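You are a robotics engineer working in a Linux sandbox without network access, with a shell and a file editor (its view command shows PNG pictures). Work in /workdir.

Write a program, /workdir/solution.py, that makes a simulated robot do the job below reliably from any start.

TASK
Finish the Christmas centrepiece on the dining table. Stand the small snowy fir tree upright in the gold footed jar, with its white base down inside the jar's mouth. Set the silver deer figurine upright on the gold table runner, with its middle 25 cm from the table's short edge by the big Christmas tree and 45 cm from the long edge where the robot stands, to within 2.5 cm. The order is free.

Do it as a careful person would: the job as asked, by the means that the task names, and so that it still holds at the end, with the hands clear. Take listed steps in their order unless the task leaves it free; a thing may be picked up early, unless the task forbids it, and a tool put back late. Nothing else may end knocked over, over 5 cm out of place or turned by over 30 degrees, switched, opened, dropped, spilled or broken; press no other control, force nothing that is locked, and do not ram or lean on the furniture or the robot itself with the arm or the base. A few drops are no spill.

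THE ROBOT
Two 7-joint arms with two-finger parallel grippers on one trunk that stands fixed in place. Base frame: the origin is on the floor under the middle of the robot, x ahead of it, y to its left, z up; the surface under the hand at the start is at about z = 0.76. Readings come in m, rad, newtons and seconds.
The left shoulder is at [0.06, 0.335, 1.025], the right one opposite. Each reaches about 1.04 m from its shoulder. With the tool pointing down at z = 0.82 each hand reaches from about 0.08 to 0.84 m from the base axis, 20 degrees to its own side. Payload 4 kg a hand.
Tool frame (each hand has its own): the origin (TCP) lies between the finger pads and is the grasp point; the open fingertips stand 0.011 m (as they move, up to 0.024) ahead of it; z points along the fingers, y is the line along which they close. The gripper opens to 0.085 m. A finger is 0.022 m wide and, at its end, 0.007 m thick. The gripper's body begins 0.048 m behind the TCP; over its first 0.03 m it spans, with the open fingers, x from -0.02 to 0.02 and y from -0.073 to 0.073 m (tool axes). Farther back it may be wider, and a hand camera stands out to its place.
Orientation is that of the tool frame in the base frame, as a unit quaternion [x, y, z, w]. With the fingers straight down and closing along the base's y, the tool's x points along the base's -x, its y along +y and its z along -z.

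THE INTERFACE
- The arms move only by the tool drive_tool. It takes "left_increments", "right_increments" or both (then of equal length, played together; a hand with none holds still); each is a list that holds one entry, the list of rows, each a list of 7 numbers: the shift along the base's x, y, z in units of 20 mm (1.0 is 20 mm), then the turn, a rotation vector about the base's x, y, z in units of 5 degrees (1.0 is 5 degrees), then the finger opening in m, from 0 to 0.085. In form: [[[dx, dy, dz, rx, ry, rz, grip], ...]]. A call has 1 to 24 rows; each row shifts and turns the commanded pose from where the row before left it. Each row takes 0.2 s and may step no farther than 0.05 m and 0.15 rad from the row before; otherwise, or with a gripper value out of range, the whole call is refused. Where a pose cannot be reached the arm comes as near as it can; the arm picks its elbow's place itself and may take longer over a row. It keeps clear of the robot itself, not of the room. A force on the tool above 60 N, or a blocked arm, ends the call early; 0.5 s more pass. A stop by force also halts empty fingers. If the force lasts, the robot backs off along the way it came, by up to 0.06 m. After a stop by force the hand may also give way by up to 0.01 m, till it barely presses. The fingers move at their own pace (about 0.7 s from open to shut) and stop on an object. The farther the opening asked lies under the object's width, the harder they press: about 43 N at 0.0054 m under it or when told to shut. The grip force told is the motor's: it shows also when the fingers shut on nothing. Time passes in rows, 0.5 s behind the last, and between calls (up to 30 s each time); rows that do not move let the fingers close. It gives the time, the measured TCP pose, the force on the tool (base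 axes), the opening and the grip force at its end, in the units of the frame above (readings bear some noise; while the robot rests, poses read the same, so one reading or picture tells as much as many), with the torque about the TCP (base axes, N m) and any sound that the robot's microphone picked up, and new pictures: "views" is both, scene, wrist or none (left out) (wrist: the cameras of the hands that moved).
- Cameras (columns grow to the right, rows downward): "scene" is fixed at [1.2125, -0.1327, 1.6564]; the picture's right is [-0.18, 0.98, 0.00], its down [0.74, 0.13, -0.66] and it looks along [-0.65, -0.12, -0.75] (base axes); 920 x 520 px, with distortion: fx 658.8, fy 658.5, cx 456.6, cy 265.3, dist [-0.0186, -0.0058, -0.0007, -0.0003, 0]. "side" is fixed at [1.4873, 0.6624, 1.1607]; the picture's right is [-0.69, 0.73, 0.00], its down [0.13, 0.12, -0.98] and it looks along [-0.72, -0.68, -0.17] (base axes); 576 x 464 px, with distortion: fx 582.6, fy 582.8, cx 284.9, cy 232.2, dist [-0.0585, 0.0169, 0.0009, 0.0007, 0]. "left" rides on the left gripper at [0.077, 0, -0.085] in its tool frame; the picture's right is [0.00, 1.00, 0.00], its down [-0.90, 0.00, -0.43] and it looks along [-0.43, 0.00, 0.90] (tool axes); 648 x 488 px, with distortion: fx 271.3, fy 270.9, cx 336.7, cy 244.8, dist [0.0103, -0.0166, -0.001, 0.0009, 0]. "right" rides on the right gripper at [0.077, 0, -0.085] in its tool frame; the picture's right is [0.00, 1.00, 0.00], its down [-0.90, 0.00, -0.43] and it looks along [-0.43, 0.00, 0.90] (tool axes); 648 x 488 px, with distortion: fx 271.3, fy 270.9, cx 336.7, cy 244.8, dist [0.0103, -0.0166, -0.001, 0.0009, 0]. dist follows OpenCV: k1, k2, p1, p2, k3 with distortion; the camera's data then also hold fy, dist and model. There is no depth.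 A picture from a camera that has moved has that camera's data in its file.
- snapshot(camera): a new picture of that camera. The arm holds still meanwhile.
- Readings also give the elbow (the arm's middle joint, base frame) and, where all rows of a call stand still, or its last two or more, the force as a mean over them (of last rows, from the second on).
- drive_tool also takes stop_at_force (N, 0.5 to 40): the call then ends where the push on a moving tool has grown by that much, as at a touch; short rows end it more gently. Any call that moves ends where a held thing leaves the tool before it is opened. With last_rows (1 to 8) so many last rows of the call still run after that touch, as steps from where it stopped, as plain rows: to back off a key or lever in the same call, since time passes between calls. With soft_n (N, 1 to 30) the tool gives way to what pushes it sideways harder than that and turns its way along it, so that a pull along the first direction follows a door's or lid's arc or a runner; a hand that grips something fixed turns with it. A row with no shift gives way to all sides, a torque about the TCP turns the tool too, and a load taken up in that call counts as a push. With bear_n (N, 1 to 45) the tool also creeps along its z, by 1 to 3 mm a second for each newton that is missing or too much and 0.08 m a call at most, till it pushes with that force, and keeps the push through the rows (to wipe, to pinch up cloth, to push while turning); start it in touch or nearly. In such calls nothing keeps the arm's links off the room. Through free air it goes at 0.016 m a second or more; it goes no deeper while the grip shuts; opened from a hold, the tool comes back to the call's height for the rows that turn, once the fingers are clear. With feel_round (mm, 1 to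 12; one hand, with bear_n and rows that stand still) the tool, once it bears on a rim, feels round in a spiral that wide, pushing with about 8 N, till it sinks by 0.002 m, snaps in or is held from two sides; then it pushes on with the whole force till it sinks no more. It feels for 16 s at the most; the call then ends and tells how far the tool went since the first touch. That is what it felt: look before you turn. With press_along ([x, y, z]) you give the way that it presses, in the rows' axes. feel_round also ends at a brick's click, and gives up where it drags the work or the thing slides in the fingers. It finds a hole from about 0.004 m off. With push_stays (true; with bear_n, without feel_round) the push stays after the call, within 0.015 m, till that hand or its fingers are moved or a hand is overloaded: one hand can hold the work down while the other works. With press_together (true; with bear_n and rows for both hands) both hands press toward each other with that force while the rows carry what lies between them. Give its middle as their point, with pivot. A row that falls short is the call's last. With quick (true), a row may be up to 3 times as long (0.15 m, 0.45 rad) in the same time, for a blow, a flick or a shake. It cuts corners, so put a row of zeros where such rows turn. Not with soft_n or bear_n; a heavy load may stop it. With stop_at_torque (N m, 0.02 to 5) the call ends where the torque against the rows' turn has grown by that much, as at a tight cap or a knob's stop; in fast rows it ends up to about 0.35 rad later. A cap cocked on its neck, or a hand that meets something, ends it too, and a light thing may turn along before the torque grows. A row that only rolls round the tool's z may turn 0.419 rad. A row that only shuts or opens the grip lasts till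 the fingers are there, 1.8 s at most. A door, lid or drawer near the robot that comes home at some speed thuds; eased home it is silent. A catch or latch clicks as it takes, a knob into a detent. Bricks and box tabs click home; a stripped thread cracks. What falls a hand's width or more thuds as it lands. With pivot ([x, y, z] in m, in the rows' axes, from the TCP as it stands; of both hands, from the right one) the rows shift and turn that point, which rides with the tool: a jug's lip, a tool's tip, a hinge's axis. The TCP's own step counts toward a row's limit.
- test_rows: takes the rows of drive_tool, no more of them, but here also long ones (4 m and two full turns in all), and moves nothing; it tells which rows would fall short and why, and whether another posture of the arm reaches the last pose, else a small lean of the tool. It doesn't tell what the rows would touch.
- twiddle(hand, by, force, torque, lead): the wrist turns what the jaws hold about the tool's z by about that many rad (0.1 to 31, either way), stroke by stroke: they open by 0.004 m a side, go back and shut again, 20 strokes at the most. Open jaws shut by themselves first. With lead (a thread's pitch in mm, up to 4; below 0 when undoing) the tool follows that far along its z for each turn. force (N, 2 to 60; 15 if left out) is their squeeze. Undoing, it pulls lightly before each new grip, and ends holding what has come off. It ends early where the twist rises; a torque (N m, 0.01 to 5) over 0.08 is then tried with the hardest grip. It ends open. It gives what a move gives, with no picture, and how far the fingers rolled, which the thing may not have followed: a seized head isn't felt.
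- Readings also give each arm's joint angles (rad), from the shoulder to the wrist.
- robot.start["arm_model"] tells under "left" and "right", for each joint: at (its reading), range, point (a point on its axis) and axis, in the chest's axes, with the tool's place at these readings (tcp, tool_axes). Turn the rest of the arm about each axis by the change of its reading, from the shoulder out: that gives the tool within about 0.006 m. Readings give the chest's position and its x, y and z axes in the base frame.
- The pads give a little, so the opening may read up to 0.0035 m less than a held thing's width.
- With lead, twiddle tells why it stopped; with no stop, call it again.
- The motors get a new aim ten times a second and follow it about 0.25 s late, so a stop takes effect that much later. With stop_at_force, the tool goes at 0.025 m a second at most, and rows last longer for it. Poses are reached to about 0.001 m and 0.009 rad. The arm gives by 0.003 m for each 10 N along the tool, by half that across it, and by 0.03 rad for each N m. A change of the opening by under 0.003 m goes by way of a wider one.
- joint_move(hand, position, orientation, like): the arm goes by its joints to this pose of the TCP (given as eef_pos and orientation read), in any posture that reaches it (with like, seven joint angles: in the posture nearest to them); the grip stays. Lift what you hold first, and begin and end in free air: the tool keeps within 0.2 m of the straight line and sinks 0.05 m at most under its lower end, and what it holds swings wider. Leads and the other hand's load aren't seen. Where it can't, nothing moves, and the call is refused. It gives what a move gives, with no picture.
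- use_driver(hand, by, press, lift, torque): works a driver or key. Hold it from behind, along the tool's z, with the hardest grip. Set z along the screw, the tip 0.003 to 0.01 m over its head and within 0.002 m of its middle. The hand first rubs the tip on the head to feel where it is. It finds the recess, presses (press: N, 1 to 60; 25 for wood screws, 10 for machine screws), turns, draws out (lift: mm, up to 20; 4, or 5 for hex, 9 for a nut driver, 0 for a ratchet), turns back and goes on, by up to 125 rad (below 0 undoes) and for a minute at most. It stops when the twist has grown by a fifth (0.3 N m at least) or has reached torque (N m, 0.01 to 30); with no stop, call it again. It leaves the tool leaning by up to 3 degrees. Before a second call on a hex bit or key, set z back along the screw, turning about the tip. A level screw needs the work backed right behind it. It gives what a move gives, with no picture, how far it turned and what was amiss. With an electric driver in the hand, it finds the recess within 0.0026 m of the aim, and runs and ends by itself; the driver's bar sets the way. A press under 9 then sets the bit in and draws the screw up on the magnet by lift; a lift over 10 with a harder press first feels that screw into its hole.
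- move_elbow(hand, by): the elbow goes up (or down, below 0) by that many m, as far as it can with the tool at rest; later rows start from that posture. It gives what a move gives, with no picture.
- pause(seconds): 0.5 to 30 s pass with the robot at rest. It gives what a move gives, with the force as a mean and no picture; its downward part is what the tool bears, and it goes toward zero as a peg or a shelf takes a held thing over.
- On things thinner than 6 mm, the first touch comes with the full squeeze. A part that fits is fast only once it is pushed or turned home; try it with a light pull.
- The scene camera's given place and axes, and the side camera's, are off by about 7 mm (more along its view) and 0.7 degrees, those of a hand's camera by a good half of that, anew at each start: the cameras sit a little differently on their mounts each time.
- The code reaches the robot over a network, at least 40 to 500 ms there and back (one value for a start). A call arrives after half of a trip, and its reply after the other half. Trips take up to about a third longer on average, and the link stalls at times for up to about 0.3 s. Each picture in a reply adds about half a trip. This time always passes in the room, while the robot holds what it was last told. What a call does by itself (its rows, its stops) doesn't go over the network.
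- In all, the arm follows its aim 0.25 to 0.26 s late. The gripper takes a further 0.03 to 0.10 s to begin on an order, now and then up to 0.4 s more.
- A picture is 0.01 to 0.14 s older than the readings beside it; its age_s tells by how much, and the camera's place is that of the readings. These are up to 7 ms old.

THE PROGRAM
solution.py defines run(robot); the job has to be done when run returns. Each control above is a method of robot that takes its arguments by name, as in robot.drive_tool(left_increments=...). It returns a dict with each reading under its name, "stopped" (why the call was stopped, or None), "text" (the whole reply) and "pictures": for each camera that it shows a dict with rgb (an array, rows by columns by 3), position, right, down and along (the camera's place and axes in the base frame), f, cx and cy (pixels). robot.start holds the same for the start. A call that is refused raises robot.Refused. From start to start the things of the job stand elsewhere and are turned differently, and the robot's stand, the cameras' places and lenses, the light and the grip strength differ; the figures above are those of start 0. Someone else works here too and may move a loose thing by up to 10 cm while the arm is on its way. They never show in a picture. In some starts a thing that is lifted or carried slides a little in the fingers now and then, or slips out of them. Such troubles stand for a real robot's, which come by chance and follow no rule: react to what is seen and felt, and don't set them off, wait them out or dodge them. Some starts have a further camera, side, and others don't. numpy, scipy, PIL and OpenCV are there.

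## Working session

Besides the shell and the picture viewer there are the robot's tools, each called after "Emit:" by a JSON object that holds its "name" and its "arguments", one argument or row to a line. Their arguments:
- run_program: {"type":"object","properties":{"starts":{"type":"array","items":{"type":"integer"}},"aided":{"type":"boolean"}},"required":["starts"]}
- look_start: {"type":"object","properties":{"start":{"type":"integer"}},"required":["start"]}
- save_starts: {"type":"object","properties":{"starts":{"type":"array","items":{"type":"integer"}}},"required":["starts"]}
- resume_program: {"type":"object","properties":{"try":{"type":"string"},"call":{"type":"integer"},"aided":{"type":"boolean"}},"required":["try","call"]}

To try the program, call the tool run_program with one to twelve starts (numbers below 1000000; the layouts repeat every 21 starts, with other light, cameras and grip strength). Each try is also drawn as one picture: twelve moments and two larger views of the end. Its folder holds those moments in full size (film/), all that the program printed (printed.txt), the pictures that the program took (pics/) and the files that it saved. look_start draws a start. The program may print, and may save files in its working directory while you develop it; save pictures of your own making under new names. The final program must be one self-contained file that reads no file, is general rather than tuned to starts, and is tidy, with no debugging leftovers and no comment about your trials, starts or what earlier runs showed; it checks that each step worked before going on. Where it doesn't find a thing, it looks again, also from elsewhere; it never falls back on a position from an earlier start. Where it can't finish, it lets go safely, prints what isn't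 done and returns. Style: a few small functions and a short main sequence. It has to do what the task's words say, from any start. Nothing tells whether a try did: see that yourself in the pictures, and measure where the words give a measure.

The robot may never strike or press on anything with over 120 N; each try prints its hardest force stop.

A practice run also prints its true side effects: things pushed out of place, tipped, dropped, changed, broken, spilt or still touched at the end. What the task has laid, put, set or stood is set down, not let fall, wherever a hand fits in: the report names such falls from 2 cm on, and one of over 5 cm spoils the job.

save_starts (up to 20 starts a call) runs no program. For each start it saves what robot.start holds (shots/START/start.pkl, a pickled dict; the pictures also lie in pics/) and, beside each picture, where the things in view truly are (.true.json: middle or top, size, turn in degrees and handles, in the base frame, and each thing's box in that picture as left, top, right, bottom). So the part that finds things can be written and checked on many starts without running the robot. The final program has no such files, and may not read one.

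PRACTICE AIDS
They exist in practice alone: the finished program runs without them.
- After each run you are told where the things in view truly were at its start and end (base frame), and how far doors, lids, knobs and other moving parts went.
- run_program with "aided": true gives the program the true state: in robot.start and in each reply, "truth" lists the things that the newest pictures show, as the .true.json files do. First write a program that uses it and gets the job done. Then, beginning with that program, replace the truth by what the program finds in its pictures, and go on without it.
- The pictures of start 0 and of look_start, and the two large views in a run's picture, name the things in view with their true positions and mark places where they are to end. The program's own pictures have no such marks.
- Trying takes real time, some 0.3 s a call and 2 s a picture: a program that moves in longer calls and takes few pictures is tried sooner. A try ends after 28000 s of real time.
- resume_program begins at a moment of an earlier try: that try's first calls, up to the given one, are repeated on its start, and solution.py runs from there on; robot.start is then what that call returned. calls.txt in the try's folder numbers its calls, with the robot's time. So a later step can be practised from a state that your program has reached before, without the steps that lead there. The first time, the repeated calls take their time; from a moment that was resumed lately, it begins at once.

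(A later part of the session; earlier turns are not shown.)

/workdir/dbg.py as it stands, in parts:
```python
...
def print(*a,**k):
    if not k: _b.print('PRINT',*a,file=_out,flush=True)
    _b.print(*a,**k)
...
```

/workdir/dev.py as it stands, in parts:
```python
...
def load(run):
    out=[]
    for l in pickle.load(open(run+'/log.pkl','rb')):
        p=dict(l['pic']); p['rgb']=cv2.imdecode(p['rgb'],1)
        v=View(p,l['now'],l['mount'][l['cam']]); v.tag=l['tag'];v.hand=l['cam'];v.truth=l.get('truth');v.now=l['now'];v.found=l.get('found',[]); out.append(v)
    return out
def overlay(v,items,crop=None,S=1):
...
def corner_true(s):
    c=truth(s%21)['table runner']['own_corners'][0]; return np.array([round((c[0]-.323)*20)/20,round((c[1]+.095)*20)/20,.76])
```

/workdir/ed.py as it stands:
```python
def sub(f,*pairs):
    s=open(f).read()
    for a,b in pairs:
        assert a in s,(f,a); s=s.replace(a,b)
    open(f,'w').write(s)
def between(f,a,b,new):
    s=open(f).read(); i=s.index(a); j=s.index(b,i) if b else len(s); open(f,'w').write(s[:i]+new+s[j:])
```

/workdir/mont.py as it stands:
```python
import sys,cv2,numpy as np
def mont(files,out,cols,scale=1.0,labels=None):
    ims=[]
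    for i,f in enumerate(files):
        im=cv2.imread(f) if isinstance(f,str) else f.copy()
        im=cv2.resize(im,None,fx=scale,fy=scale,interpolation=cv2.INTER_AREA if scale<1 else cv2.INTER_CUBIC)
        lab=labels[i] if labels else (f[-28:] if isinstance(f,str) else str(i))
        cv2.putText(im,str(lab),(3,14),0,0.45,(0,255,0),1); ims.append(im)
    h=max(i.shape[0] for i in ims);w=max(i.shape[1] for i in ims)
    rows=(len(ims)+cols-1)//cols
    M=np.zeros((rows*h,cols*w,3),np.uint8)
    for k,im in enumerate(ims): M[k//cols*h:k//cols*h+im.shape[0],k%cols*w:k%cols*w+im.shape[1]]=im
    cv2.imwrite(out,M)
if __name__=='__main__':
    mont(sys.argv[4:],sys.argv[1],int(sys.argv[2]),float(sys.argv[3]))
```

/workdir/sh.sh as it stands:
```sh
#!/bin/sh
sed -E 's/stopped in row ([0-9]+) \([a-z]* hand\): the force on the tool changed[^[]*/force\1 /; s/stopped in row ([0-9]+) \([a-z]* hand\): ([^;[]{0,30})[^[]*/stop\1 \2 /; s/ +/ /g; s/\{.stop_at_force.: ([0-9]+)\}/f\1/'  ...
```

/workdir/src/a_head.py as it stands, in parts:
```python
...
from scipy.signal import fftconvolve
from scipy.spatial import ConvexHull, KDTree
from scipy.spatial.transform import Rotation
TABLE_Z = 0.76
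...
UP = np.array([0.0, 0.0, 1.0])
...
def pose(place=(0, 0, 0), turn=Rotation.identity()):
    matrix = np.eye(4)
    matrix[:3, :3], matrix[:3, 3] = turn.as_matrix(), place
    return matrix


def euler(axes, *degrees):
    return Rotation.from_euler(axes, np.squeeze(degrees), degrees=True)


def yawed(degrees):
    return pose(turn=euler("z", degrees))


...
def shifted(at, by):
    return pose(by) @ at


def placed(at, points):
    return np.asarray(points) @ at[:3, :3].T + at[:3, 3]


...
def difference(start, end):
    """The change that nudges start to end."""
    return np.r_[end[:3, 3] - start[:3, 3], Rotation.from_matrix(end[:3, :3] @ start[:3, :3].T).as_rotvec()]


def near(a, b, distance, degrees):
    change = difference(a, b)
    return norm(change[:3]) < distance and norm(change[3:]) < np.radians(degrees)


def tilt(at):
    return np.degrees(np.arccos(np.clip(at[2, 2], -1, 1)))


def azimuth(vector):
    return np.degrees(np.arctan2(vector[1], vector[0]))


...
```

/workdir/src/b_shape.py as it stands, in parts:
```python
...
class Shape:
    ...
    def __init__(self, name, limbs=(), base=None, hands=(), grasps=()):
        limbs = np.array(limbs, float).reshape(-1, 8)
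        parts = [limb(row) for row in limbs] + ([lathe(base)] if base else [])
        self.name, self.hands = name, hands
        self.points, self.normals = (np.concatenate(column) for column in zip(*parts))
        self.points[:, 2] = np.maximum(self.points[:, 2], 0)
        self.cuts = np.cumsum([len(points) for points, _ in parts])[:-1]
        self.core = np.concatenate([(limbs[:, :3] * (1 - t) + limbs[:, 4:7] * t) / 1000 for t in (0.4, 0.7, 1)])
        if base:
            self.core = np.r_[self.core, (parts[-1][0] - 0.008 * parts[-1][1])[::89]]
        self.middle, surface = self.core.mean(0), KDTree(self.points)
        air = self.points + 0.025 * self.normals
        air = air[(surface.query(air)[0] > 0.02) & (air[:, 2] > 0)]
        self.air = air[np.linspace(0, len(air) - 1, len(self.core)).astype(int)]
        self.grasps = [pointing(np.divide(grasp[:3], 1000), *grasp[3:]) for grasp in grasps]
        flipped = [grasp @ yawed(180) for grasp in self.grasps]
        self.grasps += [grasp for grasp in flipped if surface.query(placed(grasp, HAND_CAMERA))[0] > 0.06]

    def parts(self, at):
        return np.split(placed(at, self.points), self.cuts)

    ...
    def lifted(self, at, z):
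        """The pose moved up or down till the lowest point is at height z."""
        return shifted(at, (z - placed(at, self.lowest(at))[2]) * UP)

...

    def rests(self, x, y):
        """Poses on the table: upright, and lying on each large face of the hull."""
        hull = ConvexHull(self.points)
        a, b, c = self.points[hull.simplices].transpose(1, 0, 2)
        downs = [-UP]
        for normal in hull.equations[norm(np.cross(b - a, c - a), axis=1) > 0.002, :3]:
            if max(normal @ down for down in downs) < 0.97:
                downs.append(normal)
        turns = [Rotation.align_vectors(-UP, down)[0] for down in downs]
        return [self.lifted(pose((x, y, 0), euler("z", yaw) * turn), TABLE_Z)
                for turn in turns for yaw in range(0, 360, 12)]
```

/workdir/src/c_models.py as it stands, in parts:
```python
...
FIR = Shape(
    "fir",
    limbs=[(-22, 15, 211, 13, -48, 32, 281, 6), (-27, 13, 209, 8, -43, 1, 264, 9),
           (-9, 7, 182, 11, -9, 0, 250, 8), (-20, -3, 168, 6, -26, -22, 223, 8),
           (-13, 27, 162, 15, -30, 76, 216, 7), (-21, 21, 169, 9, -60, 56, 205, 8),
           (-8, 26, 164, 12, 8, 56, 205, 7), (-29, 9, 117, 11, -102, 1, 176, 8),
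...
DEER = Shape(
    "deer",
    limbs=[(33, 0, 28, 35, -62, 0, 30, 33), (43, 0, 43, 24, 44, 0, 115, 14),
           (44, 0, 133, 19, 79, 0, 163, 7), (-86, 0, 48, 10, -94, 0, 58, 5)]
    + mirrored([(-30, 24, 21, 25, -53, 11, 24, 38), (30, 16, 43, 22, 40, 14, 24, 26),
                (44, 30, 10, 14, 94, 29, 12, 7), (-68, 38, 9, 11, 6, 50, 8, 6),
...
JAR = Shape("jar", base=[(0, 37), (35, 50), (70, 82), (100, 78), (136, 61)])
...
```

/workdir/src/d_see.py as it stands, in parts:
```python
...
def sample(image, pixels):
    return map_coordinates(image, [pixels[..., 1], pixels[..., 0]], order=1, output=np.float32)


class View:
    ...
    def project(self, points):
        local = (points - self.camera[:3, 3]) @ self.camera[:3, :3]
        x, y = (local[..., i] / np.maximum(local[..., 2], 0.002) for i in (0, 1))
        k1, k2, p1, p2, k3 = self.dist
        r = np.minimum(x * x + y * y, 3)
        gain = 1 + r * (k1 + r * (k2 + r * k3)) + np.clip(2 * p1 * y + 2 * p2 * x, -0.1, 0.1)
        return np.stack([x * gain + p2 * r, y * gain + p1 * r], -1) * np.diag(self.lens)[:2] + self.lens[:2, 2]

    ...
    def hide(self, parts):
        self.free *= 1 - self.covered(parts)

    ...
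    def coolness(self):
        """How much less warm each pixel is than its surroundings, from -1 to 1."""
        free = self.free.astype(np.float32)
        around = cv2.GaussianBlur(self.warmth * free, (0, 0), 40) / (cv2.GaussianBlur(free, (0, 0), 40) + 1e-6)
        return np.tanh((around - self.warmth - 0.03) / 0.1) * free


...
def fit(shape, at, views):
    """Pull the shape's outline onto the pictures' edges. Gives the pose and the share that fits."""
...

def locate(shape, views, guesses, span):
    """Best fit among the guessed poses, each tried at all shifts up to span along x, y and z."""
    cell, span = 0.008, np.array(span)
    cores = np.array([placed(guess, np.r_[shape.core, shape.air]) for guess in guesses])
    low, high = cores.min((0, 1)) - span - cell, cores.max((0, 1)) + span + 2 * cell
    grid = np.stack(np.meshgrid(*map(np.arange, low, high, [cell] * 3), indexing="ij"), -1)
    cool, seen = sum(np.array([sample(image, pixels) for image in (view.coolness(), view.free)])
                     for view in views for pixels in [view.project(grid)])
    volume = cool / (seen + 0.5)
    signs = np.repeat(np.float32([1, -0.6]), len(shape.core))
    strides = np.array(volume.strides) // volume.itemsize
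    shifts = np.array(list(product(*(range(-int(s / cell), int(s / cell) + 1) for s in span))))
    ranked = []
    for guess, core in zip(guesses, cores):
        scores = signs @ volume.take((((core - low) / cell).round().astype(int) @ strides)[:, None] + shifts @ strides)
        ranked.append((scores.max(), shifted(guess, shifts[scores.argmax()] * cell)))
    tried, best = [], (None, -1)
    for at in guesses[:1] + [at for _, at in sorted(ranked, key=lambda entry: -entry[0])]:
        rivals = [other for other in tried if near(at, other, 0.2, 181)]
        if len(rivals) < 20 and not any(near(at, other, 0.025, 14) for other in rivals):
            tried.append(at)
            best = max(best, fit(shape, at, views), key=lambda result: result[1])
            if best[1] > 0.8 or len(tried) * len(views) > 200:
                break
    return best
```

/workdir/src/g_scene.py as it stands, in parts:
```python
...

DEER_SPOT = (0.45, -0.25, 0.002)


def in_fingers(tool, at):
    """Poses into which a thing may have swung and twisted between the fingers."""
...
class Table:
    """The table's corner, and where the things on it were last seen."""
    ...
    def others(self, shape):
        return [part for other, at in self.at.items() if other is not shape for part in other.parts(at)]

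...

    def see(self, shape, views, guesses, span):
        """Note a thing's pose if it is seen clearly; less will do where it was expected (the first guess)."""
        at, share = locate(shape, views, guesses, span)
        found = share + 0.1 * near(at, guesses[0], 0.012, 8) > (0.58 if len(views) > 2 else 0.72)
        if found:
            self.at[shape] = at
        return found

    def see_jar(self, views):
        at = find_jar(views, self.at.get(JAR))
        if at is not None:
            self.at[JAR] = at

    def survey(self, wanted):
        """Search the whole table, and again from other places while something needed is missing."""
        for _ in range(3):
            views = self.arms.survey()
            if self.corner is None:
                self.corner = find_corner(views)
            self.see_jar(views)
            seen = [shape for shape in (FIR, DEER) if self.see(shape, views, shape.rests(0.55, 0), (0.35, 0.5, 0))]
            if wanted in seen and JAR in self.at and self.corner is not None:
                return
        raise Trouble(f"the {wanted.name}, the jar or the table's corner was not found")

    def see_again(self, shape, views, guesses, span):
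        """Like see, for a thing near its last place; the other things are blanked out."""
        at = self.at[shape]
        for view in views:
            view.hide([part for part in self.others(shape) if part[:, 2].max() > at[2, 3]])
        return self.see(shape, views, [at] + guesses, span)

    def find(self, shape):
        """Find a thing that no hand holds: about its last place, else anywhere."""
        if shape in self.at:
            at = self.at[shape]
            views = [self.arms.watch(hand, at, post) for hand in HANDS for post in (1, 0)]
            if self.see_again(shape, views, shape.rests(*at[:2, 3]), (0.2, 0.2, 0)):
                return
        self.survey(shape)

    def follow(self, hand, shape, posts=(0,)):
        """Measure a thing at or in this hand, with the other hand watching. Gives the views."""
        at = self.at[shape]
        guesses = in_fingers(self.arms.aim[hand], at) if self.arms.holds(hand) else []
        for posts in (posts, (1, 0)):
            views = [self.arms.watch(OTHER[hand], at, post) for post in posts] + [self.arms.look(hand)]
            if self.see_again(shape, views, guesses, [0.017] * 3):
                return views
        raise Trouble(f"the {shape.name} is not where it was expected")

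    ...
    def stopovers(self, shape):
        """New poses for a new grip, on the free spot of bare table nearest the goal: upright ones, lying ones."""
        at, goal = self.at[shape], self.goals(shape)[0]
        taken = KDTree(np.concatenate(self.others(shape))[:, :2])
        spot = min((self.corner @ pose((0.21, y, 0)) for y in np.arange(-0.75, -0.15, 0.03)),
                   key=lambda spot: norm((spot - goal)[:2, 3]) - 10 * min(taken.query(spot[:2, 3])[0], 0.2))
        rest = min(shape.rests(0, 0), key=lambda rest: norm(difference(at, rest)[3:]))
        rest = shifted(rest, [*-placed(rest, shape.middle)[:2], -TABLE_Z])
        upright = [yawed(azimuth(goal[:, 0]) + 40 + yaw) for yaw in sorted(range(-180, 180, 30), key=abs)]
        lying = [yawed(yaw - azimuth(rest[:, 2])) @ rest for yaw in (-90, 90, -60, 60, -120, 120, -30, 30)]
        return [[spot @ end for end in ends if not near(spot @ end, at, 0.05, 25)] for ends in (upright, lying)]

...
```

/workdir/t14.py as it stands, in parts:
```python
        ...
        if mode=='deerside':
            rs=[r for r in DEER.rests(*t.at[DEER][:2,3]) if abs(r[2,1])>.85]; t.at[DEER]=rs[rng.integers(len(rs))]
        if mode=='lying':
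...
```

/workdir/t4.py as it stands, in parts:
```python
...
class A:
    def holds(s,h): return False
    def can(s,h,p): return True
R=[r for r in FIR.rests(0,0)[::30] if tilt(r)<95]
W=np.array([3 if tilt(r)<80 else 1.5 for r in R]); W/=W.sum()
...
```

View /workdir/runs/020_start141/film.png

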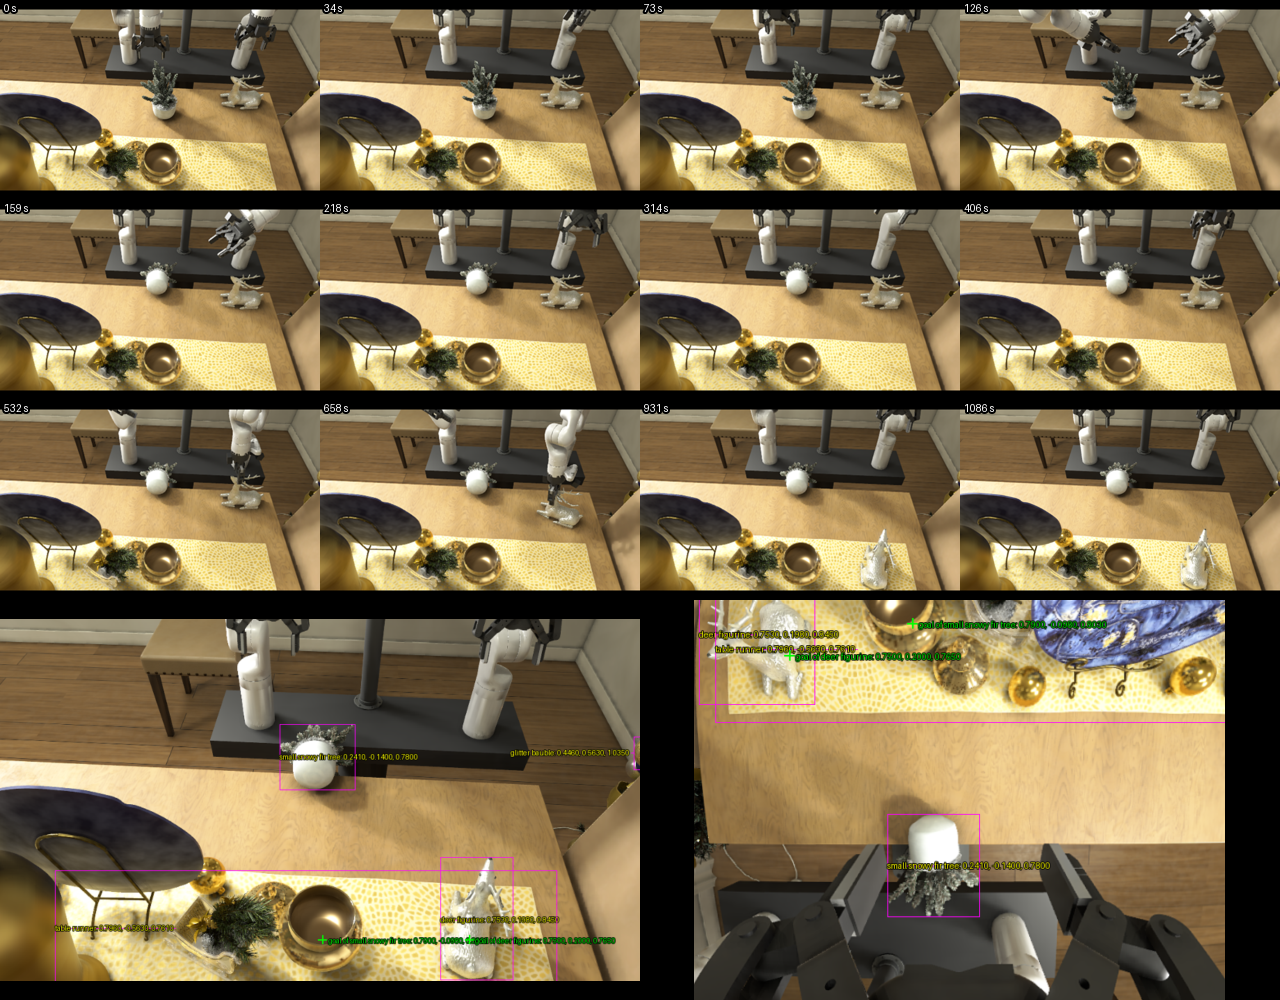

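```bash
cd /workdir && cat > t17.py <<'EOF'
import glob,re
for r in sorted(glob.glob('runs/01[569]_*')+glob.glob('runs/02*')):
    L=open(r+'/out.txt').read().split('\n')
    P=[i for i,l in enumerate(L) if l.startswith('PRINT') and 'fir' in l]
    if not P: continue
    i=P[0]; held=any(l.startswith('HELD') for l in L[:i]); stage=sum(l.startswith('LOCATE fir 2') for l in L[:i])
    a=[l for l in L if l.startswith('LOCATE fir 10')][0]; b=[l for l in L[i:] if l.startswith('LOCATE fir 4')][0]
    f=lambda l:re.sub(' +',' ',l[l.index('['):l.rindex(' ')])
    print(r[5:],'held' if held else 'stage%d'%stage,f(a),'->',f(b))
EOF
python t17.py; grep -E "LOCATE fir|PLAN|PRINT|FAIL|shot" runs/020_start143/out.txt | awk '/shot/{s=$2;next}{print s,$0}' | head -42 | ./sh.sh 130
```

```text
015_start109 stage2 [ 0.492 -0.177 0.76 ] yaw 1 tilt 0.2 q 0.92 -> [ 0.522 -0.085 0.8 ] yaw -5 tilt 67.3 q 0.94
015_start110 stage2 [ 0.395 -0.207 0.763] yaw 85 tilt 1.7 q 0.83 -> [ 0.464 -0.163 0.802] yaw 24 tilt 72.6 q 0.91
015_start115 held [ 0.432 -0.152 0.759] yaw 74 tilt 0.4 q 0.75 -> [ 0.41 -0.162 0.759] yaw 57 tilt 0.3 q 0.76
016_start121 stage2 [ 0.442 -0.154 0.759] yaw 72 tilt 0.5 q 0.88 -> [ 0.47 -0.068 0.801] yaw 19 tilt 72.0 q 0.89
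016_start122 stage2 [ 0.467 -0.243 0.76 ] yaw -84 tilt 0.6 q 0.91 -> [ 0.476 -0.282 0.789] yaw -48 tilt 51.0 q 0.59
019_start122 held [ 0.467 -0.243 0.76 ] yaw -84 tilt 0.6 q 0.90 -> [ 0.494 -0.141 0.799] yaw -168 tilt 70.9 q 0.91
019_start129 held [ 0.498 -0.201 0.76 ] yaw -90 tilt 0.5 q 0.88 -> [ 0.552 -0.116 0.801] yaw -173 tilt 71.4 q 0.89
019_start131 stage1 [ 0.397 -0.21 0.761] yaw 85 tilt 1.1 q 0.82 -> [ 0.397 -0.215 0.759] yaw 85 tilt 0.3 q 0.89
019_start136 stage2 [ 0.431 -0.152 0.759] yaw 74 tilt 0.3 q 0.91 -> [ 0.452 -0.237 0.798] yaw 40 tilt 71.4 q 0.91
020_start139 stage2 [ 0.407 -0.178 0.759] yaw 87 tilt 0.3 q 0.84 -> [ 0.43 -0.217 0.759] yaw 95 tilt 0.6 q 0.93
020_start141 stage2 [ 0.482 -0.101 0.757] yaw 78 tilt 0.1 q 0.92 -> [ 0.635 -0.301 0.954] yaw -39 tilt 124.4 q 0.37
020_start143 held [ 0.468 -0.244 0.759] yaw -84 tilt 0.5 q 0.91 -> [ 0.707 -0.067 0.813] yaw 84 tilt 85.1 q 0.64
9 LOCATE fir 10 [ 0.468 -0.244 0.759] yaw -84 tilt 0.5 q 0.91 10.5s
9 PLAN fir right grasp [-0.027 0.01 0.232] hd 70 p 45 end [ 0.84 -0.198 0.822] yaw -70 tilt 0.0
12 LOCATE fir 2 [ 0.466 -0.239 0.758] yaw -84 tilt 2.1 q 0.93 0.3s
14 LOCATE fir 2 [ 0.466 -0.241 0.758] yaw -84 tilt 1.3 q 0.93 0.3s
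16 LOCATE fir 2 [ 0.468 -0.244 0.76 ] yaw -84 tilt 0.2 q 0.88 0.3s
18 LOCATE fir 2 [ 0.467 -0.246 0.759] yaw -84 tilt 0.3 q 0.89 0.3s
20 LOCATE fir 2 [ 0.476 -0.236 0.798] yaw -83 tilt 2.1 q 0.93 0.4s
22 LOCATE fir 2 [ 0.488 -0.193 0.914] yaw -100 tilt 12.1 q 0.87 0.7s
24 LOCATE fir 2 [ 0.488 -0.193 0.941] yaw -100 tilt 11.9 q 0.86 0.4s
26 LOCATE fir 2 [ 0.603 -0.19 0.94 ] yaw -90 tilt 9.0 q 0.87 0.4s
29 LOCATE fir 3 [ 0.722 -0.189 0.936] yaw -83 tilt 5.9 q 0.81 0.6s
29 223 right [ 0.837 -0.17 1.195] hd 5 p 46 FAIL stop11 the held thing left the tool [-73.1 -10.8 1.1 4.3 -0.9 -8.4] F [0.1, 0.2, 
29 PRINT Trying again: the fir is not in the fingers
33 LOCATE fir 4 [ 0.707 -0.067 0.813] yaw 84 tilt 85.1 q 0.64 15.1s
33 PLAN fir left grasp [-0.063 -0.076 0.174] hd 15 p 15 end [ 0.56 -0.281 0.76 ] yaw -60 tilt 0.0
36 LOCATE fir 2 [ 0.709 -0.059 0.814] yaw 43 tilt 94.6 q 0.46 0.3s
39 LOCATE fir 3 [ 0.713 -0.058 0.803] yaw 74 tilt 89.5 q 0.52 0.5s
39 PRINT Trying again: the fir is not where it was expected
43 LOCATE fir 4 [ 0.701 -0.034 0.797] yaw -40 tilt 65.1 q 0.58 17.9s
43 PLAN fir left grasp [0.028 0.098 0.166] hd -120 p 60 end [ 0.56 -0.281 0.76 ] yaw 30 tilt 0.0
46 LOCATE fir 2 [ 0.697 -0.038 0.794] yaw -17 tilt 56.1 q 0.70 0.3s
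49 LOCATE fir 3 [ 0.698 -0.04 0.792] yaw -14 tilt 55.1 q 0.75 0.5s
49 PRINT Trying again: the fir has moved
53 LOCATE fir 4 [ 0.698 -0.04 0.787] yaw -10 tilt 53.3 q 0.91 1.8s
53 PLAN fir right grasp [-0.027 0.01 0.218] hd 170 p 60 end [ 0.56 -0.281 0.76 ] yaw -60 tilt 0.0
56 LOCATE fir 2 [ 0.7 -0.037 0.794] yaw -10 tilt 54.8 q 0.93 0.3s
58 LOCATE fir 2 [ 0.698 -0.039 0.788] yaw -9 tilt 53.0 q 0.89 0.3s
60 LOCATE fir 2 [ 0.699 -0.04 0.787] yaw -10 tilt 53.0 q 0.80 0.3s
62 LOCATE fir 2 [ 0.698 -0.039 0.788] yaw -9 tilt 52.7 q 0.86 0.3s
64 LOCATE fir 2 [ 0.692 -0.038 0.814] yaw -10 tilt 48.8 q 0.88 0.4s
66 LOCATE fir 2 [ 0.691 -0.039 0.993] yaw -4 tilt 47.8 q 0.84 0.3s
68 LOCATE fir 2 [ 0.646 -0.119 0.985] yaw -22 tilt 31.8 q 0.86 0.3s
70 LOCATE fir 2 [ 0.602 -0.201 0.975] yaw -39 tilt 15.3 q 0.88 0.4s
72 LOCATE fir 2 [ 0.582 -0.24 0.897] yaw -49 tilt 7.9 q 0.91 0.4s
74 LOCATE fir 2 [ 0.56 -0.283 0.8 ] yaw -60 tilt 0.5 q 0.93 0.3s
76 LOCATE fir 2 [ 0.56 -0.281 0.768] yaw -59 tilt 0.1 q 0.93 0.4s
76 564 right [ 0.542 -0.256 0.975] hd 89 p 64 FAIL force6 [ 2.4 -0.3 4.4 -0.1 -0.3 0. ] F [-0.1, -0.2, 0.0] gap 0.0517 q [-0.4 0.5
78 LOCATE fir 2 [ 0.56 -0.28 0.76] yaw -60 tilt 0.1 q 0.93 0.4s
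82 LOCATE fir 4 [ 0.562 -0.285 0.759] yaw -59 tilt 1.6 q 0.90 1.5s
82 PLAN fir right grasp [-0.027 0.01 0.232] hd 55 p 45 end [ 0.84 -0.198 0.822] yaw -70 tilt 0.0
85 LOCATE fir 2 [ 0.557 -0.278 0.759] yaw -59 tilt 1.5 q 0.92 0.3s
87 LOCATE fir 2 [ 0.559 -0.279 0.759] yaw -59 tilt 0.7 q 0.93 0.5s
```

```bash
cd /workdir && for k in "fir 4" "deer 4" "fir 10" "deer 10"; do echo $k: $(grep -h "LOCATE $k " runs/01[6789]_*/out.txt runs/020*/out.txt | sed -E 's/.* q ([0-9.]+).*/\1/' | sort | head -22 | tr '\n' ' '); done; grep -n "" runs/020_start141/calls.txt | sed -n '68,84p' | cut -c1-110; python - <<'EOF'
from dev import *
print(len(FIR.core),len(DEER.core),len(FIR.rests(0,0)),len(DEER.rests(0,0)),[round(tilt(r)) for r in FIR.rests(0,0)[::30]])
EOF
```

```text
fir 4: 0.32 0.37 0.49 0.53 0.58 0.59 0.62 0.62 0.64 0.64 0.66 0.78 0.81 0.83 0.85 0.86 0.86 0.86 0.87 0.87 0.87 0.87
deer 4: 0.71 0.72 0.73 0.73 0.74 0.75 0.77 0.78 0.79 0.80 0.81 0.81 0.82 0.82 0.83 0.83 0.83 0.84 0.84 0.85 0.85 0.85
fir 10: 0.49 0.53 0.54 0.54 0.57 0.60 0.76 0.76 0.81 0.81 0.82 0.84 0.84 0.84 0.84 0.85 0.85 0.85 0.86 0.86 0.86 0.86
deer 10: 0.90 0.91 0.91 0.91 0.92 0.92 0.92 0.92 0.93 0.93 0.93 0.93 0.93 0.93 0.94 0.94 0.94 0.94 0.94 0.94 0.94 0.94
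68:68 147.3 s snapshot
69:69 149.1 s drive_tool
70:70 150.9 s drive_tool
71:71 151.8 s drive_tool
72:72 159.1 s joint_move
73:73 160.8 s drive_tool
74:74 162.0 s pause
75:75 162.2 s snapshot
76:76 164.1 s drive_tool
77:77 165.3 s pause
78:78 165.5 s snapshot
79:79 169.1 s drive_tool
80:80 170.3 s pause
81:81 170.6 s snapshot
82:82 172.2 s drive_tool
83:83 173.5 s pause
84:84 173.7 s snapshot
85 48 570 360 [0, 121, 105, 122, 105, 126, 101, 92, 72, 97, 61, 68, 123, 109, 88, 99, 72, 139, 134]
```

```bash
cd /workdir && python - <<'EOF'
from ed import *
between('src/b_shape.py','    def rests',None,'''    def rests(self, x, y, tilts):
        """Poses with the foot on the table, turned every way, at these tilts."""
        poses = [pose((x, y, TABLE_Z), euler("ZYZ", heading, lean, spin))
                 for lean in tilts for spin in range(0, 360, 20 if lean else 360) for heading in range(0, 360, 12)]
        return [shifted(at, -UP * (self.foot @ at[2, :3]).min()) for at in poses]


''')
sub('src/b_shape.py',('''        self.cuts =''','''        self.foot = parts[-1][0] if base else self.points
        self.cuts ='''))
sub('src/a_head.py',('import ConvexHull, KDTree','import KDTree'))
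between('src/d_see.py','def locate',None,'''def ranked(shape, views, guesses, span):
    """The first guess, then all of them by how cool they look, each at its best shift up to span along x, y, z."""
    yield guesses[0]
    cell, span = 0.008, np.array(span)
    cores = np.array([placed(guess, np.r_[shape.core, shape.air]) for guess in guesses])
    low, high = cores.min((0, 1)) - span - cell, cores.max((0, 1)) + span + 2 * cell
    grid = np.stack(np.meshgrid(*map(np.arange, low, high, [cell] * 3), indexing="ij"), -1)
    cool, seen = sum(np.array([sample(image, pixels) for image in (view.coolness(), view.free)])
                     for view in views for pixels in [view.project(grid)])
    volume = cool / (seen + 0.5)
    signs = np.repeat(np.float32([1, -0.6]), len(shape.core))
    strides = np.array(volume.strides) // volume.itemsize
    shifts = np.array(list(product(*(range(-int(s / cell), int(s / cell) + 1) for s in span))))
    entries = []
    for guess, core in zip(guesses, cores):
        scores = signs @ volume.take((((core - low) / cell).round().astype(int) @ strides)[:, None] + shifts @ strides)
        entries.append((scores.max(), shifted(guess, shifts[scores.argmax()] * cell)))
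    yield from (at for _, at in sorted(entries, key=lambda entry: -entry[0]))


def locate(shape, views, guesses, span):
    """The best fit from the likeliest of the guessed poses, and its share."""
    tried, best = [], (None, -1)
    for at in ranked(shape, views, guesses, span):
        rivals = [other for other in tried if norm((at - other)[:3, 3]) < 0.2]
        if len(rivals) < 20 and not any(near(at, other, 0.025, 14) for other in rivals):
            tried.append(at)
            best = max(best, fit(shape, at, views), key=lambda result: result[1])
            if best[1] > 0.8 or len(tried) * len(views) > 200:
                break
    return best


''')
sub('src/g_scene.py',
('''DEER_SPOT = (0.45, -0.25, 0.002)
''','''DEER_SPOT = (0.45, -0.25, 0.002)
UPRIGHT, FALLEN = [0], [30, 52, 70, 90, 110]
'''),
('''    def see(self, shape, views, guesses, span):
        """Note a thing's pose if it is seen clearly; less will do where it was expected (the first guess)."""''',
'''    def see(self, shape, views, guesses, span, need):
        """Note a thing's pose if the needed share fits; less will do where it was expected (the first guess)."""'''),
('(0.58 if len(views) > 2 else 0.72)','need'),
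('''            seen = [shape for shape in (FIR, DEER) if self.see(shape, views, shape.rests(0.55, 0), (0.35, 0.5, 0))]
''','''            seen = [shape for shape in (FIR, DEER) if self.search(shape, views, (0.55, 0), (0.35, 0.5, 0), 0.66)]
'''),
('''    def see_jar(''','''    def search(self, shape, views, middle, span, need):
        """See a thing that no hand holds: where it last was, else upright or fallen around middle."""
        last = [self.at[shape]] if shape in self.at else []
        return any(self.see(shape, views, last + shape.rests(*middle, tilts), span, need) for tilts in (UPRIGHT, FALLEN))

    def see_jar('''),
('''    def see_again(self, shape, views, guesses, span):
        """Like see, for a thing near its last place; the other things are blanked out."""
        at = self.at[shape]
        for view in views:
            view.hide([part for part in self.others(shape) if part[:, 2].max() > at[2, 3]])
        return self.see(shape, views, [at] + guesses, span)
''','''    def single_out(self, shape, views):
        """Blank out the other things that may hide this one."""
        for view in views:
            view.hide([part for part in self.others(shape) if part[:, 2].max() > self.at[shape][2, 3]])
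        return views
'''),
('''            if self.see_again(shape, views, shape.rests(*at[:2, 3]), (0.2, 0.2, 0)):''',
 '''            if self.search(shape, self.single_out(shape, views), at[:2, 3], (0.2, 0.2, 0), 0.7):'''),
('''        guesses = in_fingers(self.arms.aim[hand], at) if self.arms.holds(hand) else []
''','''        guesses = [at] + (in_fingers(self.arms.aim[hand], at) if self.arms.holds(hand) else [])
'''),
('''            if self.see_again(shape, views, guesses, [0.017] * 3):''','''            if self.see(shape, self.single_out(shape, views), guesses, [0.017] * 3, 0.58 if len(posts) > 1 else 0.72):'''),
('''        rest = min(shape.rests(0, 0), key=lambda rest: norm(difference(at, rest)[3:]))
        rest = shifted(rest, [*-placed(rest, shape.middle)[:2], -TABLE_Z])
''',''),
('yawed(yaw - azimuth(rest[:, 2])) @ rest for','yawed(yaw) @ shape.laid(at) for'),
)
sub('src/b_shape.py',('''    def rests(''','''    def laid(self, at):
        """The pose lying along x, its middle over the origin, with the same side down as in at."""
        spin = azimuth(at[2, :2] * [-1, 1])
        poses = [self.lifted(pose(turn=euler("YZ", lean, spin)) @ pose(-self.middle), 0) for lean in range(50, 101, 5)]
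        return min(poses, key=lambda lying: placed(lying, self.middle)[2])

    def rests('''))
sub('t4.py',('''R=[r for r in FIR.rests(0,0)[::30] if tilt(r)<95]''','''R=[pose(turn=Rotation.align_vectors(UP,FIR.laid(r)[2,:3])[0]) for r in FIR.rests(0,0,[70])[::30]]'''))
sub('t14.py',('DEER.rests(*t.at[DEER][:2,3])','DEER.rests(*t.at[DEER][:2,3],[95])'))
EOF
cat > t18.py <<'EOF'
from dev import *
import dev
for run in sys.argv[1:]:
    V=load('runs/'+run); s=int(run.split('start')[1]); c=corner_true(s)
    t=Table(None); t.at={JAR:pose(c+[.49,-.548,0])}; done=0
    for i,v in enumerate(V):
        for name,n,(at,q) in v.found:
            sh=FIR if name=='fir' else DEER
            if sh is FIR and n>=4 and sh in t.at and (tilt(at)>15 or q<.7) and done<(2 if s==141 else 3):
                done+=1; t0=time.process_time(); old=t.at[FIR]; Q=[]
                def loc(*a):
                    r=locate(*a); Q.append(round(r[1],2)); return r
                dev.locate=loc
                vs=V[i-n+1:i+1]
                ok=t.search(sh,t.single_out(sh,vs),old[:2,3],(.2,.2,0),.7) if n==4 else t.search(sh,vs,(.55,0),(.35,.5,0),.66)
                print(run,i,n,'old q %.2f tilt %.0f'%(q,tilt(at)),'new',ok,*Q,(t.at[FIR][:3,3]*1000).round(),round(tilt(t.at[FIR])),'same' if near(at,t.at[FIR],.01,8) else 'DIFF','%.0fs'%(time.process_time()-t0),flush=True)
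                if ok: pickle.dump((t.at[FIR],t.at[DEER]),open('/tmp/at_%s.pkl'%run,'wb'))
                t.at[FIR]=old
            if q>.6: t.at[sh]=at
EOF
(python t18.py 020_start141 020_start143 016_start122 019_start129 015_start109 015_start110 > o1.txt 2>&1 &); python t18.py 016_start121 019_start122 019_start136 018_start0 018_start1 018_start11 018_start17 018_start6 018_start9 > o2.txt 2>&1; sleep 45; cat o1.txt o2.txt
```

```text
020_start141 21 4 old q 0.37 tilt 124 new False 0.31 0.46 [ 482. -102.  758.] 0 DIFF 27s
020_start141 31 10 old q 0.54 tilt 128 new False 0.43 0.58 [ 482. -102.  758.] 0 DIFF 84s
020_start143 33 4 old q 0.64 tilt 85 new True 0.38 0.79 [697. -40. 789.] 53 DIFF 28s
020_start143 43 4 old q 0.58 tilt 65 new True 0.49 0.91 [698. -40. 788.] 53 DIFF 12s
020_start143 53 4 old q 0.91 tilt 53 new True 0.91 [698. -40. 788.] 53 same 0s
016_start122 21 4 old q 0.59 tilt 51 new True 0.42 0.9 [ 481. -279.  788.] 49 DIFF 13s
016_start122 29 4 old q 0.62 tilt 52 new True 0.4 0.91 [ 481. -279.  789.] 49 DIFF 12s
019_start129 24 4 old q 0.89 tilt 71 new True 0.47 0.88 [ 552. -115.  801.] 71 same 12s
019_start129 44 4 old q 0.62 tilt 20 new True 0.52 0.86 [676. -50. 775.] 28 DIFF 14s
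019_start129 66 4 old q 0.90 tilt 71 new True 0.38 0.9 [661. -46. 803.] 71 same 12s
015_start109 21 4 old q 0.94 tilt 67 new True 0.4 0.94 [522. -85. 800.] 67 same 12s
016_start121 21 4 old q 0.89 tilt 72 new True 0.32 0.89 [471. -68. 801.] 72 same 11s
019_start122 24 4 old q 0.91 tilt 71 new True 0.4 0.94 [ 494. -142.  798.] 71 same 12s
019_start136 21 4 old q 0.91 tilt 71 new True 0.43 0.91 [ 452. -237.  799.] 71 same 11s
018_start0 13 4 old q 0.92 tilt 72 new True 0.37 0.92 [ 542. -144.  802.] 72 same 12s
018_start0 37 4 old q 0.93 tilt 72 new True 0.57 0.93 [534.  28. 803.] 72 same 12s
018_start1 13 4 old q 0.64 tilt 79 new True 0.41 0.89 [ 462. -199.  787.] 50 DIFF 11s
018_start1 23 4 old q 0.66 tilt 79 new True 0.65 0.9 [ 462. -200.  787.] 50 DIFF 11s
018_start1 42 4 old q 0.90 tilt 58 new True 0.69 0.9 [ 440. -193.  793.] 58 same 11s
018_start11 13 4 old q 0.89 tilt 72 new True 0.35 0.88 [ 494. -131.  801.] 72 same 11s
018_start11 67 4 old q 0.90 tilt 72 new True 0.37 0.9 [ 490. -134.  801.] 72 same 11s
018_start17 13 4 old q 0.91 tilt 67 new True 0.46 0.91 [ 507. -232.  798.] 67 same 11s
018_start6 13 4 old q 0.92 tilt 72 new True 0.36 0.92 [ 421. -232.  803.] 72 same 12s
018_start9 13 4 old q 0.88 tilt 95 new True 0.47 0.88 [ 392. -281.  824.] 95 same 14s
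018_start9 44 4 old q 0.87 tilt 94 new True 0.38 0.87 [ 477. -278.  821.] 94 same 12s
018_start9 64 4 old q 0.88 tilt 95 new True 0.88 [ 494. -293.  824.] 95 same 0s
```

```bash
cd /workdir && cat mont.py; python - <<'EOF'
from dev import *
V=load('runs/020_start141')
ims=[overlay(v,[]) for v in V[18:32]]+[(127+127*V[i].coolness()[...,None]*np.ones(3)).astype(np.uint8) for i in (19,21)]
ims=[cv2.resize(i,(400,301),interpolation=cv2.INTER_AREA) for i in ims]
cv2.imwrite('v/m141.png',np.vstack([np.hstack(ims[i:i+4]) for i in range(0,16,4)]))
EOF
```

```text
import sys,cv2,numpy as np
def mont(files,out,cols,scale=1.0,labels=None):
    ims=[]
    for i,f in enumerate(files):
        im=cv2.imread(f) if isinstance(f,str) else f.copy()
        im=cv2.resize(im,None,fx=scale,fy=scale,interpolation=cv2.INTER_AREA if scale<1 else cv2.INTER_CUBIC)
        lab=labels[i] if labels else (f[-28:] if isinstance(f,str) else str(i))
        cv2.putText(im,str(lab),(3,14),0,0.45,(0,255,0),1); ims.append(im)
    h=max(i.shape[0] for i in ims);w=max(i.shape[1] for i in ims)
    rows=(len(ims)+cols-1)//cols
    M=np.zeros((rows*h,cols*w,3),np.uint8)
    for k,im in enumerate(ims): M[k//cols*h:k//cols*h+im.shape[0],k%cols*w:k%cols*w+im.shape[1]]=im
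    cv2.imwrite(out,M)
if __name__=='__main__':
    mont(sys.argv[4:],sys.argv[1],int(sys.argv[2]),float(sys.argv[3]))
```

View /workdir/v/m141.png

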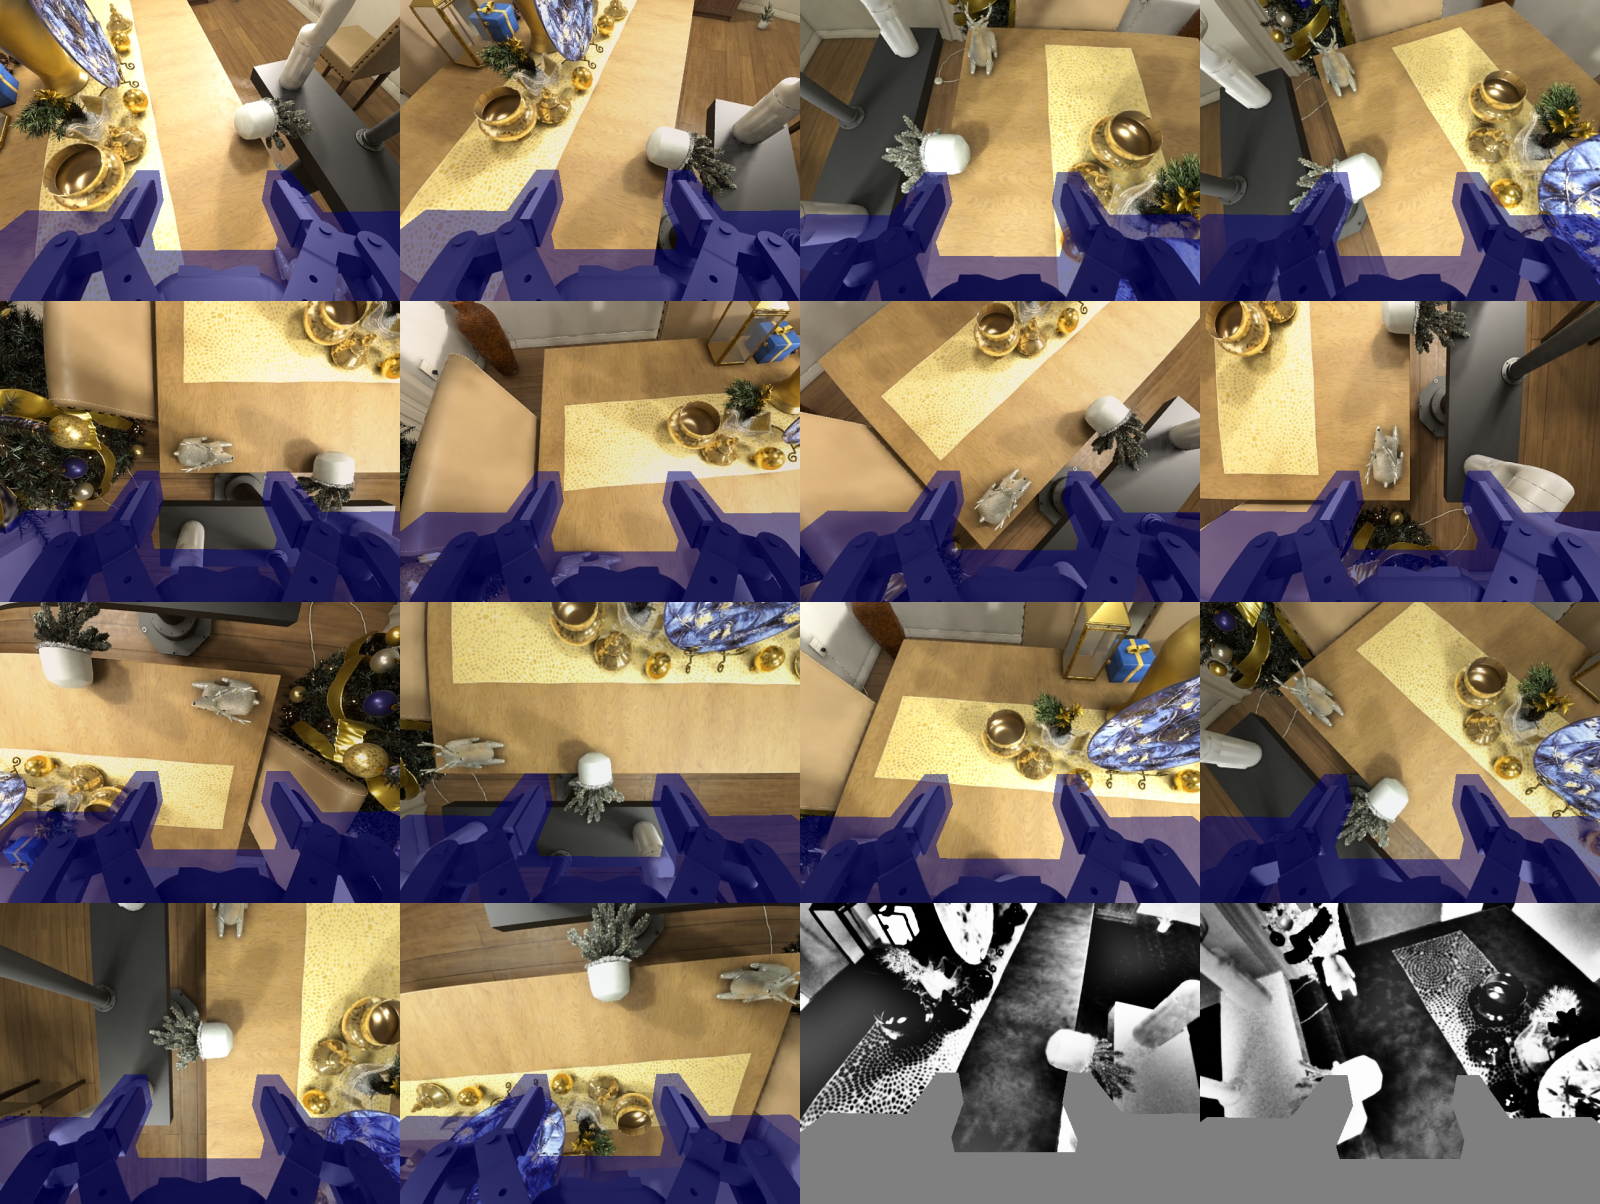

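```bash
cd /workdir && cat > t19.py <<'EOF'
from dev import *
V=load('runs/020_start141'); vs=V[22:32]
R=[]
for spin in range(0,360,20):
    g=pose((.345,-.14,.86),euler('ZYZ',180,118,spin)); a,q=fit(FIR,g,vs); R.append((q,spin,a))
R.sort(key=lambda r:-r[0])
for q,spin,a in R[:5]: print(round(q,2),spin,(a[:3,3]*1000).round(),Rotation.from_matrix(a[:3,:3]).as_euler('ZYZ',degrees=True))
a=R[0][2]
for _ in range(2): a,q=fit(FIR,a,vs); print(q,(a[:3,3]*1000).round(),Rotation.from_matrix(a[:3,:3]).as_euler('ZYZ',degrees=True),placed(a,FIR.foot)[:,2].min())
print(fit(FIR,a,V[18:22])[1])
pickle.dump(a,open('/tmp/a141.pkl','wb'))
for vs,mid,span in ((V[18:22],(.482,-.102),(.2,.2,0)),):
  for tilts in (FALLEN,FALLEN+[128]):
    for k,g in enumerate(ranked(FIR,vs,FIR.rests(*mid,tilts),span)):
        if k in (1,2) or near(g,a,.04,25):
            print(k,(g[:3,3]*1000).round(),Rotation.from_matrix(g[:3,:3]).as_euler('ZYZ',degrees=True),round(fit(FIR,g,vs)[1],2))
            if k>2: break
EOF
python t19.py
```

```text
0.81 160 [ 382. -141.  826.] [-177.3   98.1  172.6]
0.81 180 [ 382. -141.  826.] [-177.3   98.1  172.7]
0.72 200 [ 382. -142.  825.] [-179.    97.  -174.1]
0.69 260 [ 382. -143.  827.] [ 179.6   99.2 -102. ]
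0.68 140 [ 382. -143.  826.] [-179.2   98.9  143.5]
0.81259847 [ 382. -141.  826.] [-177.4   98.   172.6] 0.7583068574647988
0.8130098 [ 382. -141.  826.] [-177.4   98.   172.6] 0.7583010803578614
0.6794057
1 [ 378. -286.  844.] [108. 110. -60.] 0.23
2 [370. -94. 844.] [-132.  110. -160.] 0.43
127 [ 410. -126.  843.] [-156.  110. -180.] 0.21
1 [ 354. -102.  860.] [-132.  128. -140.] 0.41
2 [ 370. -118.  860.] [-144.  128. -140.] 0.42
469 [ 402. -126.  843.] [-156.  110. -180.] 0.52
```

```bash
cd /workdir && cat > t20.py <<'EOF'
from dev import *
import dev
a141=pickle.load(open('/tmp/a141.pkl','rb'))
cases=[]
V=load('runs/020_start141'); cases+=[('141f',V[18:22],a141),('141s',V[22:32],a141)]
for run,i in (('020_start143',53),('016_start122',29),('019_start129',66),('019_start136',21),('018_start1',42)):
    V=load('runs/'+run); cases.append((run[9:],V[i-3:i+1],pickle.load(open('/tmp/at_%s.pkl'%run,'rb'))[0]))
def rough(v,t):
    d=abs(v.light-cv2.GaussianBlur(v.light,(0,0),2)); return np.tanh(cv2.GaussianBlur(d,(0,0),2)/t-1)*v.free
def rank(shape,views,guesses,span,mode):
    cell, span = 0.008, np.array(span)
    cores = np.array([placed(guess, np.r_[shape.core, shape.air]) for guess in guesses])
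    low, high = cores.min((0, 1)) - span - cell, cores.max((0, 1)) + span + 2 * cell
    grid = np.stack(np.meshgrid(*map(np.arange, low, high, [cell] * 3), indexing="ij"), -1)
    *vol, seen = sum(np.array([sample(image, pixels) for image in (*mode(view), view.free)]) for view in views for pixels in [view.project(grid)])
    volume = np.array(vol) / (seen + 0.5)
    n=len(shape.core); layer=np.r_[np.ones(60),np.zeros(n-60),shape.air[:,2]>.11].astype(int)*seen.size
    signs = np.repeat(np.float32([1, -0.6]), n)
    strides = np.array(seen.strides) // seen.itemsize
    shifts = np.array(list(product(*(range(-int(s / cell), int(s / cell) + 1) for s in span))))
    E = []
    for guess, core in zip(guesses, cores):
        scores = signs @ volume.take((((core - low) / cell).round().astype(int) @ strides+layer)[:, None] + shifts @ strides)
        E.append((scores.max(), shifted(guess, shifts[scores.argmax()] * cell)))
    return sorted(E,key=lambda e:-e[0])
modes={'plain':lambda v:(v.coolness(),)*2,'min.008':lambda v:(v.coolness(),np.minimum(v.coolness(),rough(v,.008))),'min.015':lambda v:(v.coolness(),np.minimum(v.coolness(),rough(v,.015))),
 'both':lambda v:(np.minimum(v.coolness(),np.maximum(rough(v,.008),np.tanh((v.light-.75)*10))),)*2}
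for name,vs,a in cases[int(sys.argv[1])::2]:
    out=[]
    for m in modes:
        E=rank(FIR,vs,FIR.rests(*a[:2,3],FALLEN),(.12,.12,0),modes[m]); good=[near(g,a,.04,25) for _,g in E]
        k=good.index(True); out.append('%s k%d %.0f/%.0f'%(m,k,E[k][0],[s for s,g in E if not near(g,a,.05,35)][0]))
    print(name,' | '.join(out),flush=True)
EOF
(python t20.py 0 > o1.txt 2>&1 &); python t20.py 1 > o2.txt 2>&1; sleep 20; cat o1.txt o2.txt
```

```text
141f plain k77 31/39 | min.008 k18 23/26 | min.015 k17 21/23 | both k103 30/36
143 plain k0 56/46 | min.008 k0 57/47 | min.015 k0 48/40 | both k0 56/45
129 plain k0 59/46 | min.008 k0 58/47 | min.015 k0 50/43 | both k0 58/46
1 plain k0 49/45 | min.008 k0 49/45 | min.015 k0 43/39 | both k0 49/44
141s plain k641 29/41 | min.008 k2 31/32 | min.015 k1 31/31 | both k328 29/38
122 plain k0 61/47 | min.008 k0 62/48 | min.015 k0 56/44 | both k0 61/47
136 plain k0 55/45 | min.008 k0 56/44 | min.015 k0 50/41 | both k0 54/44
```

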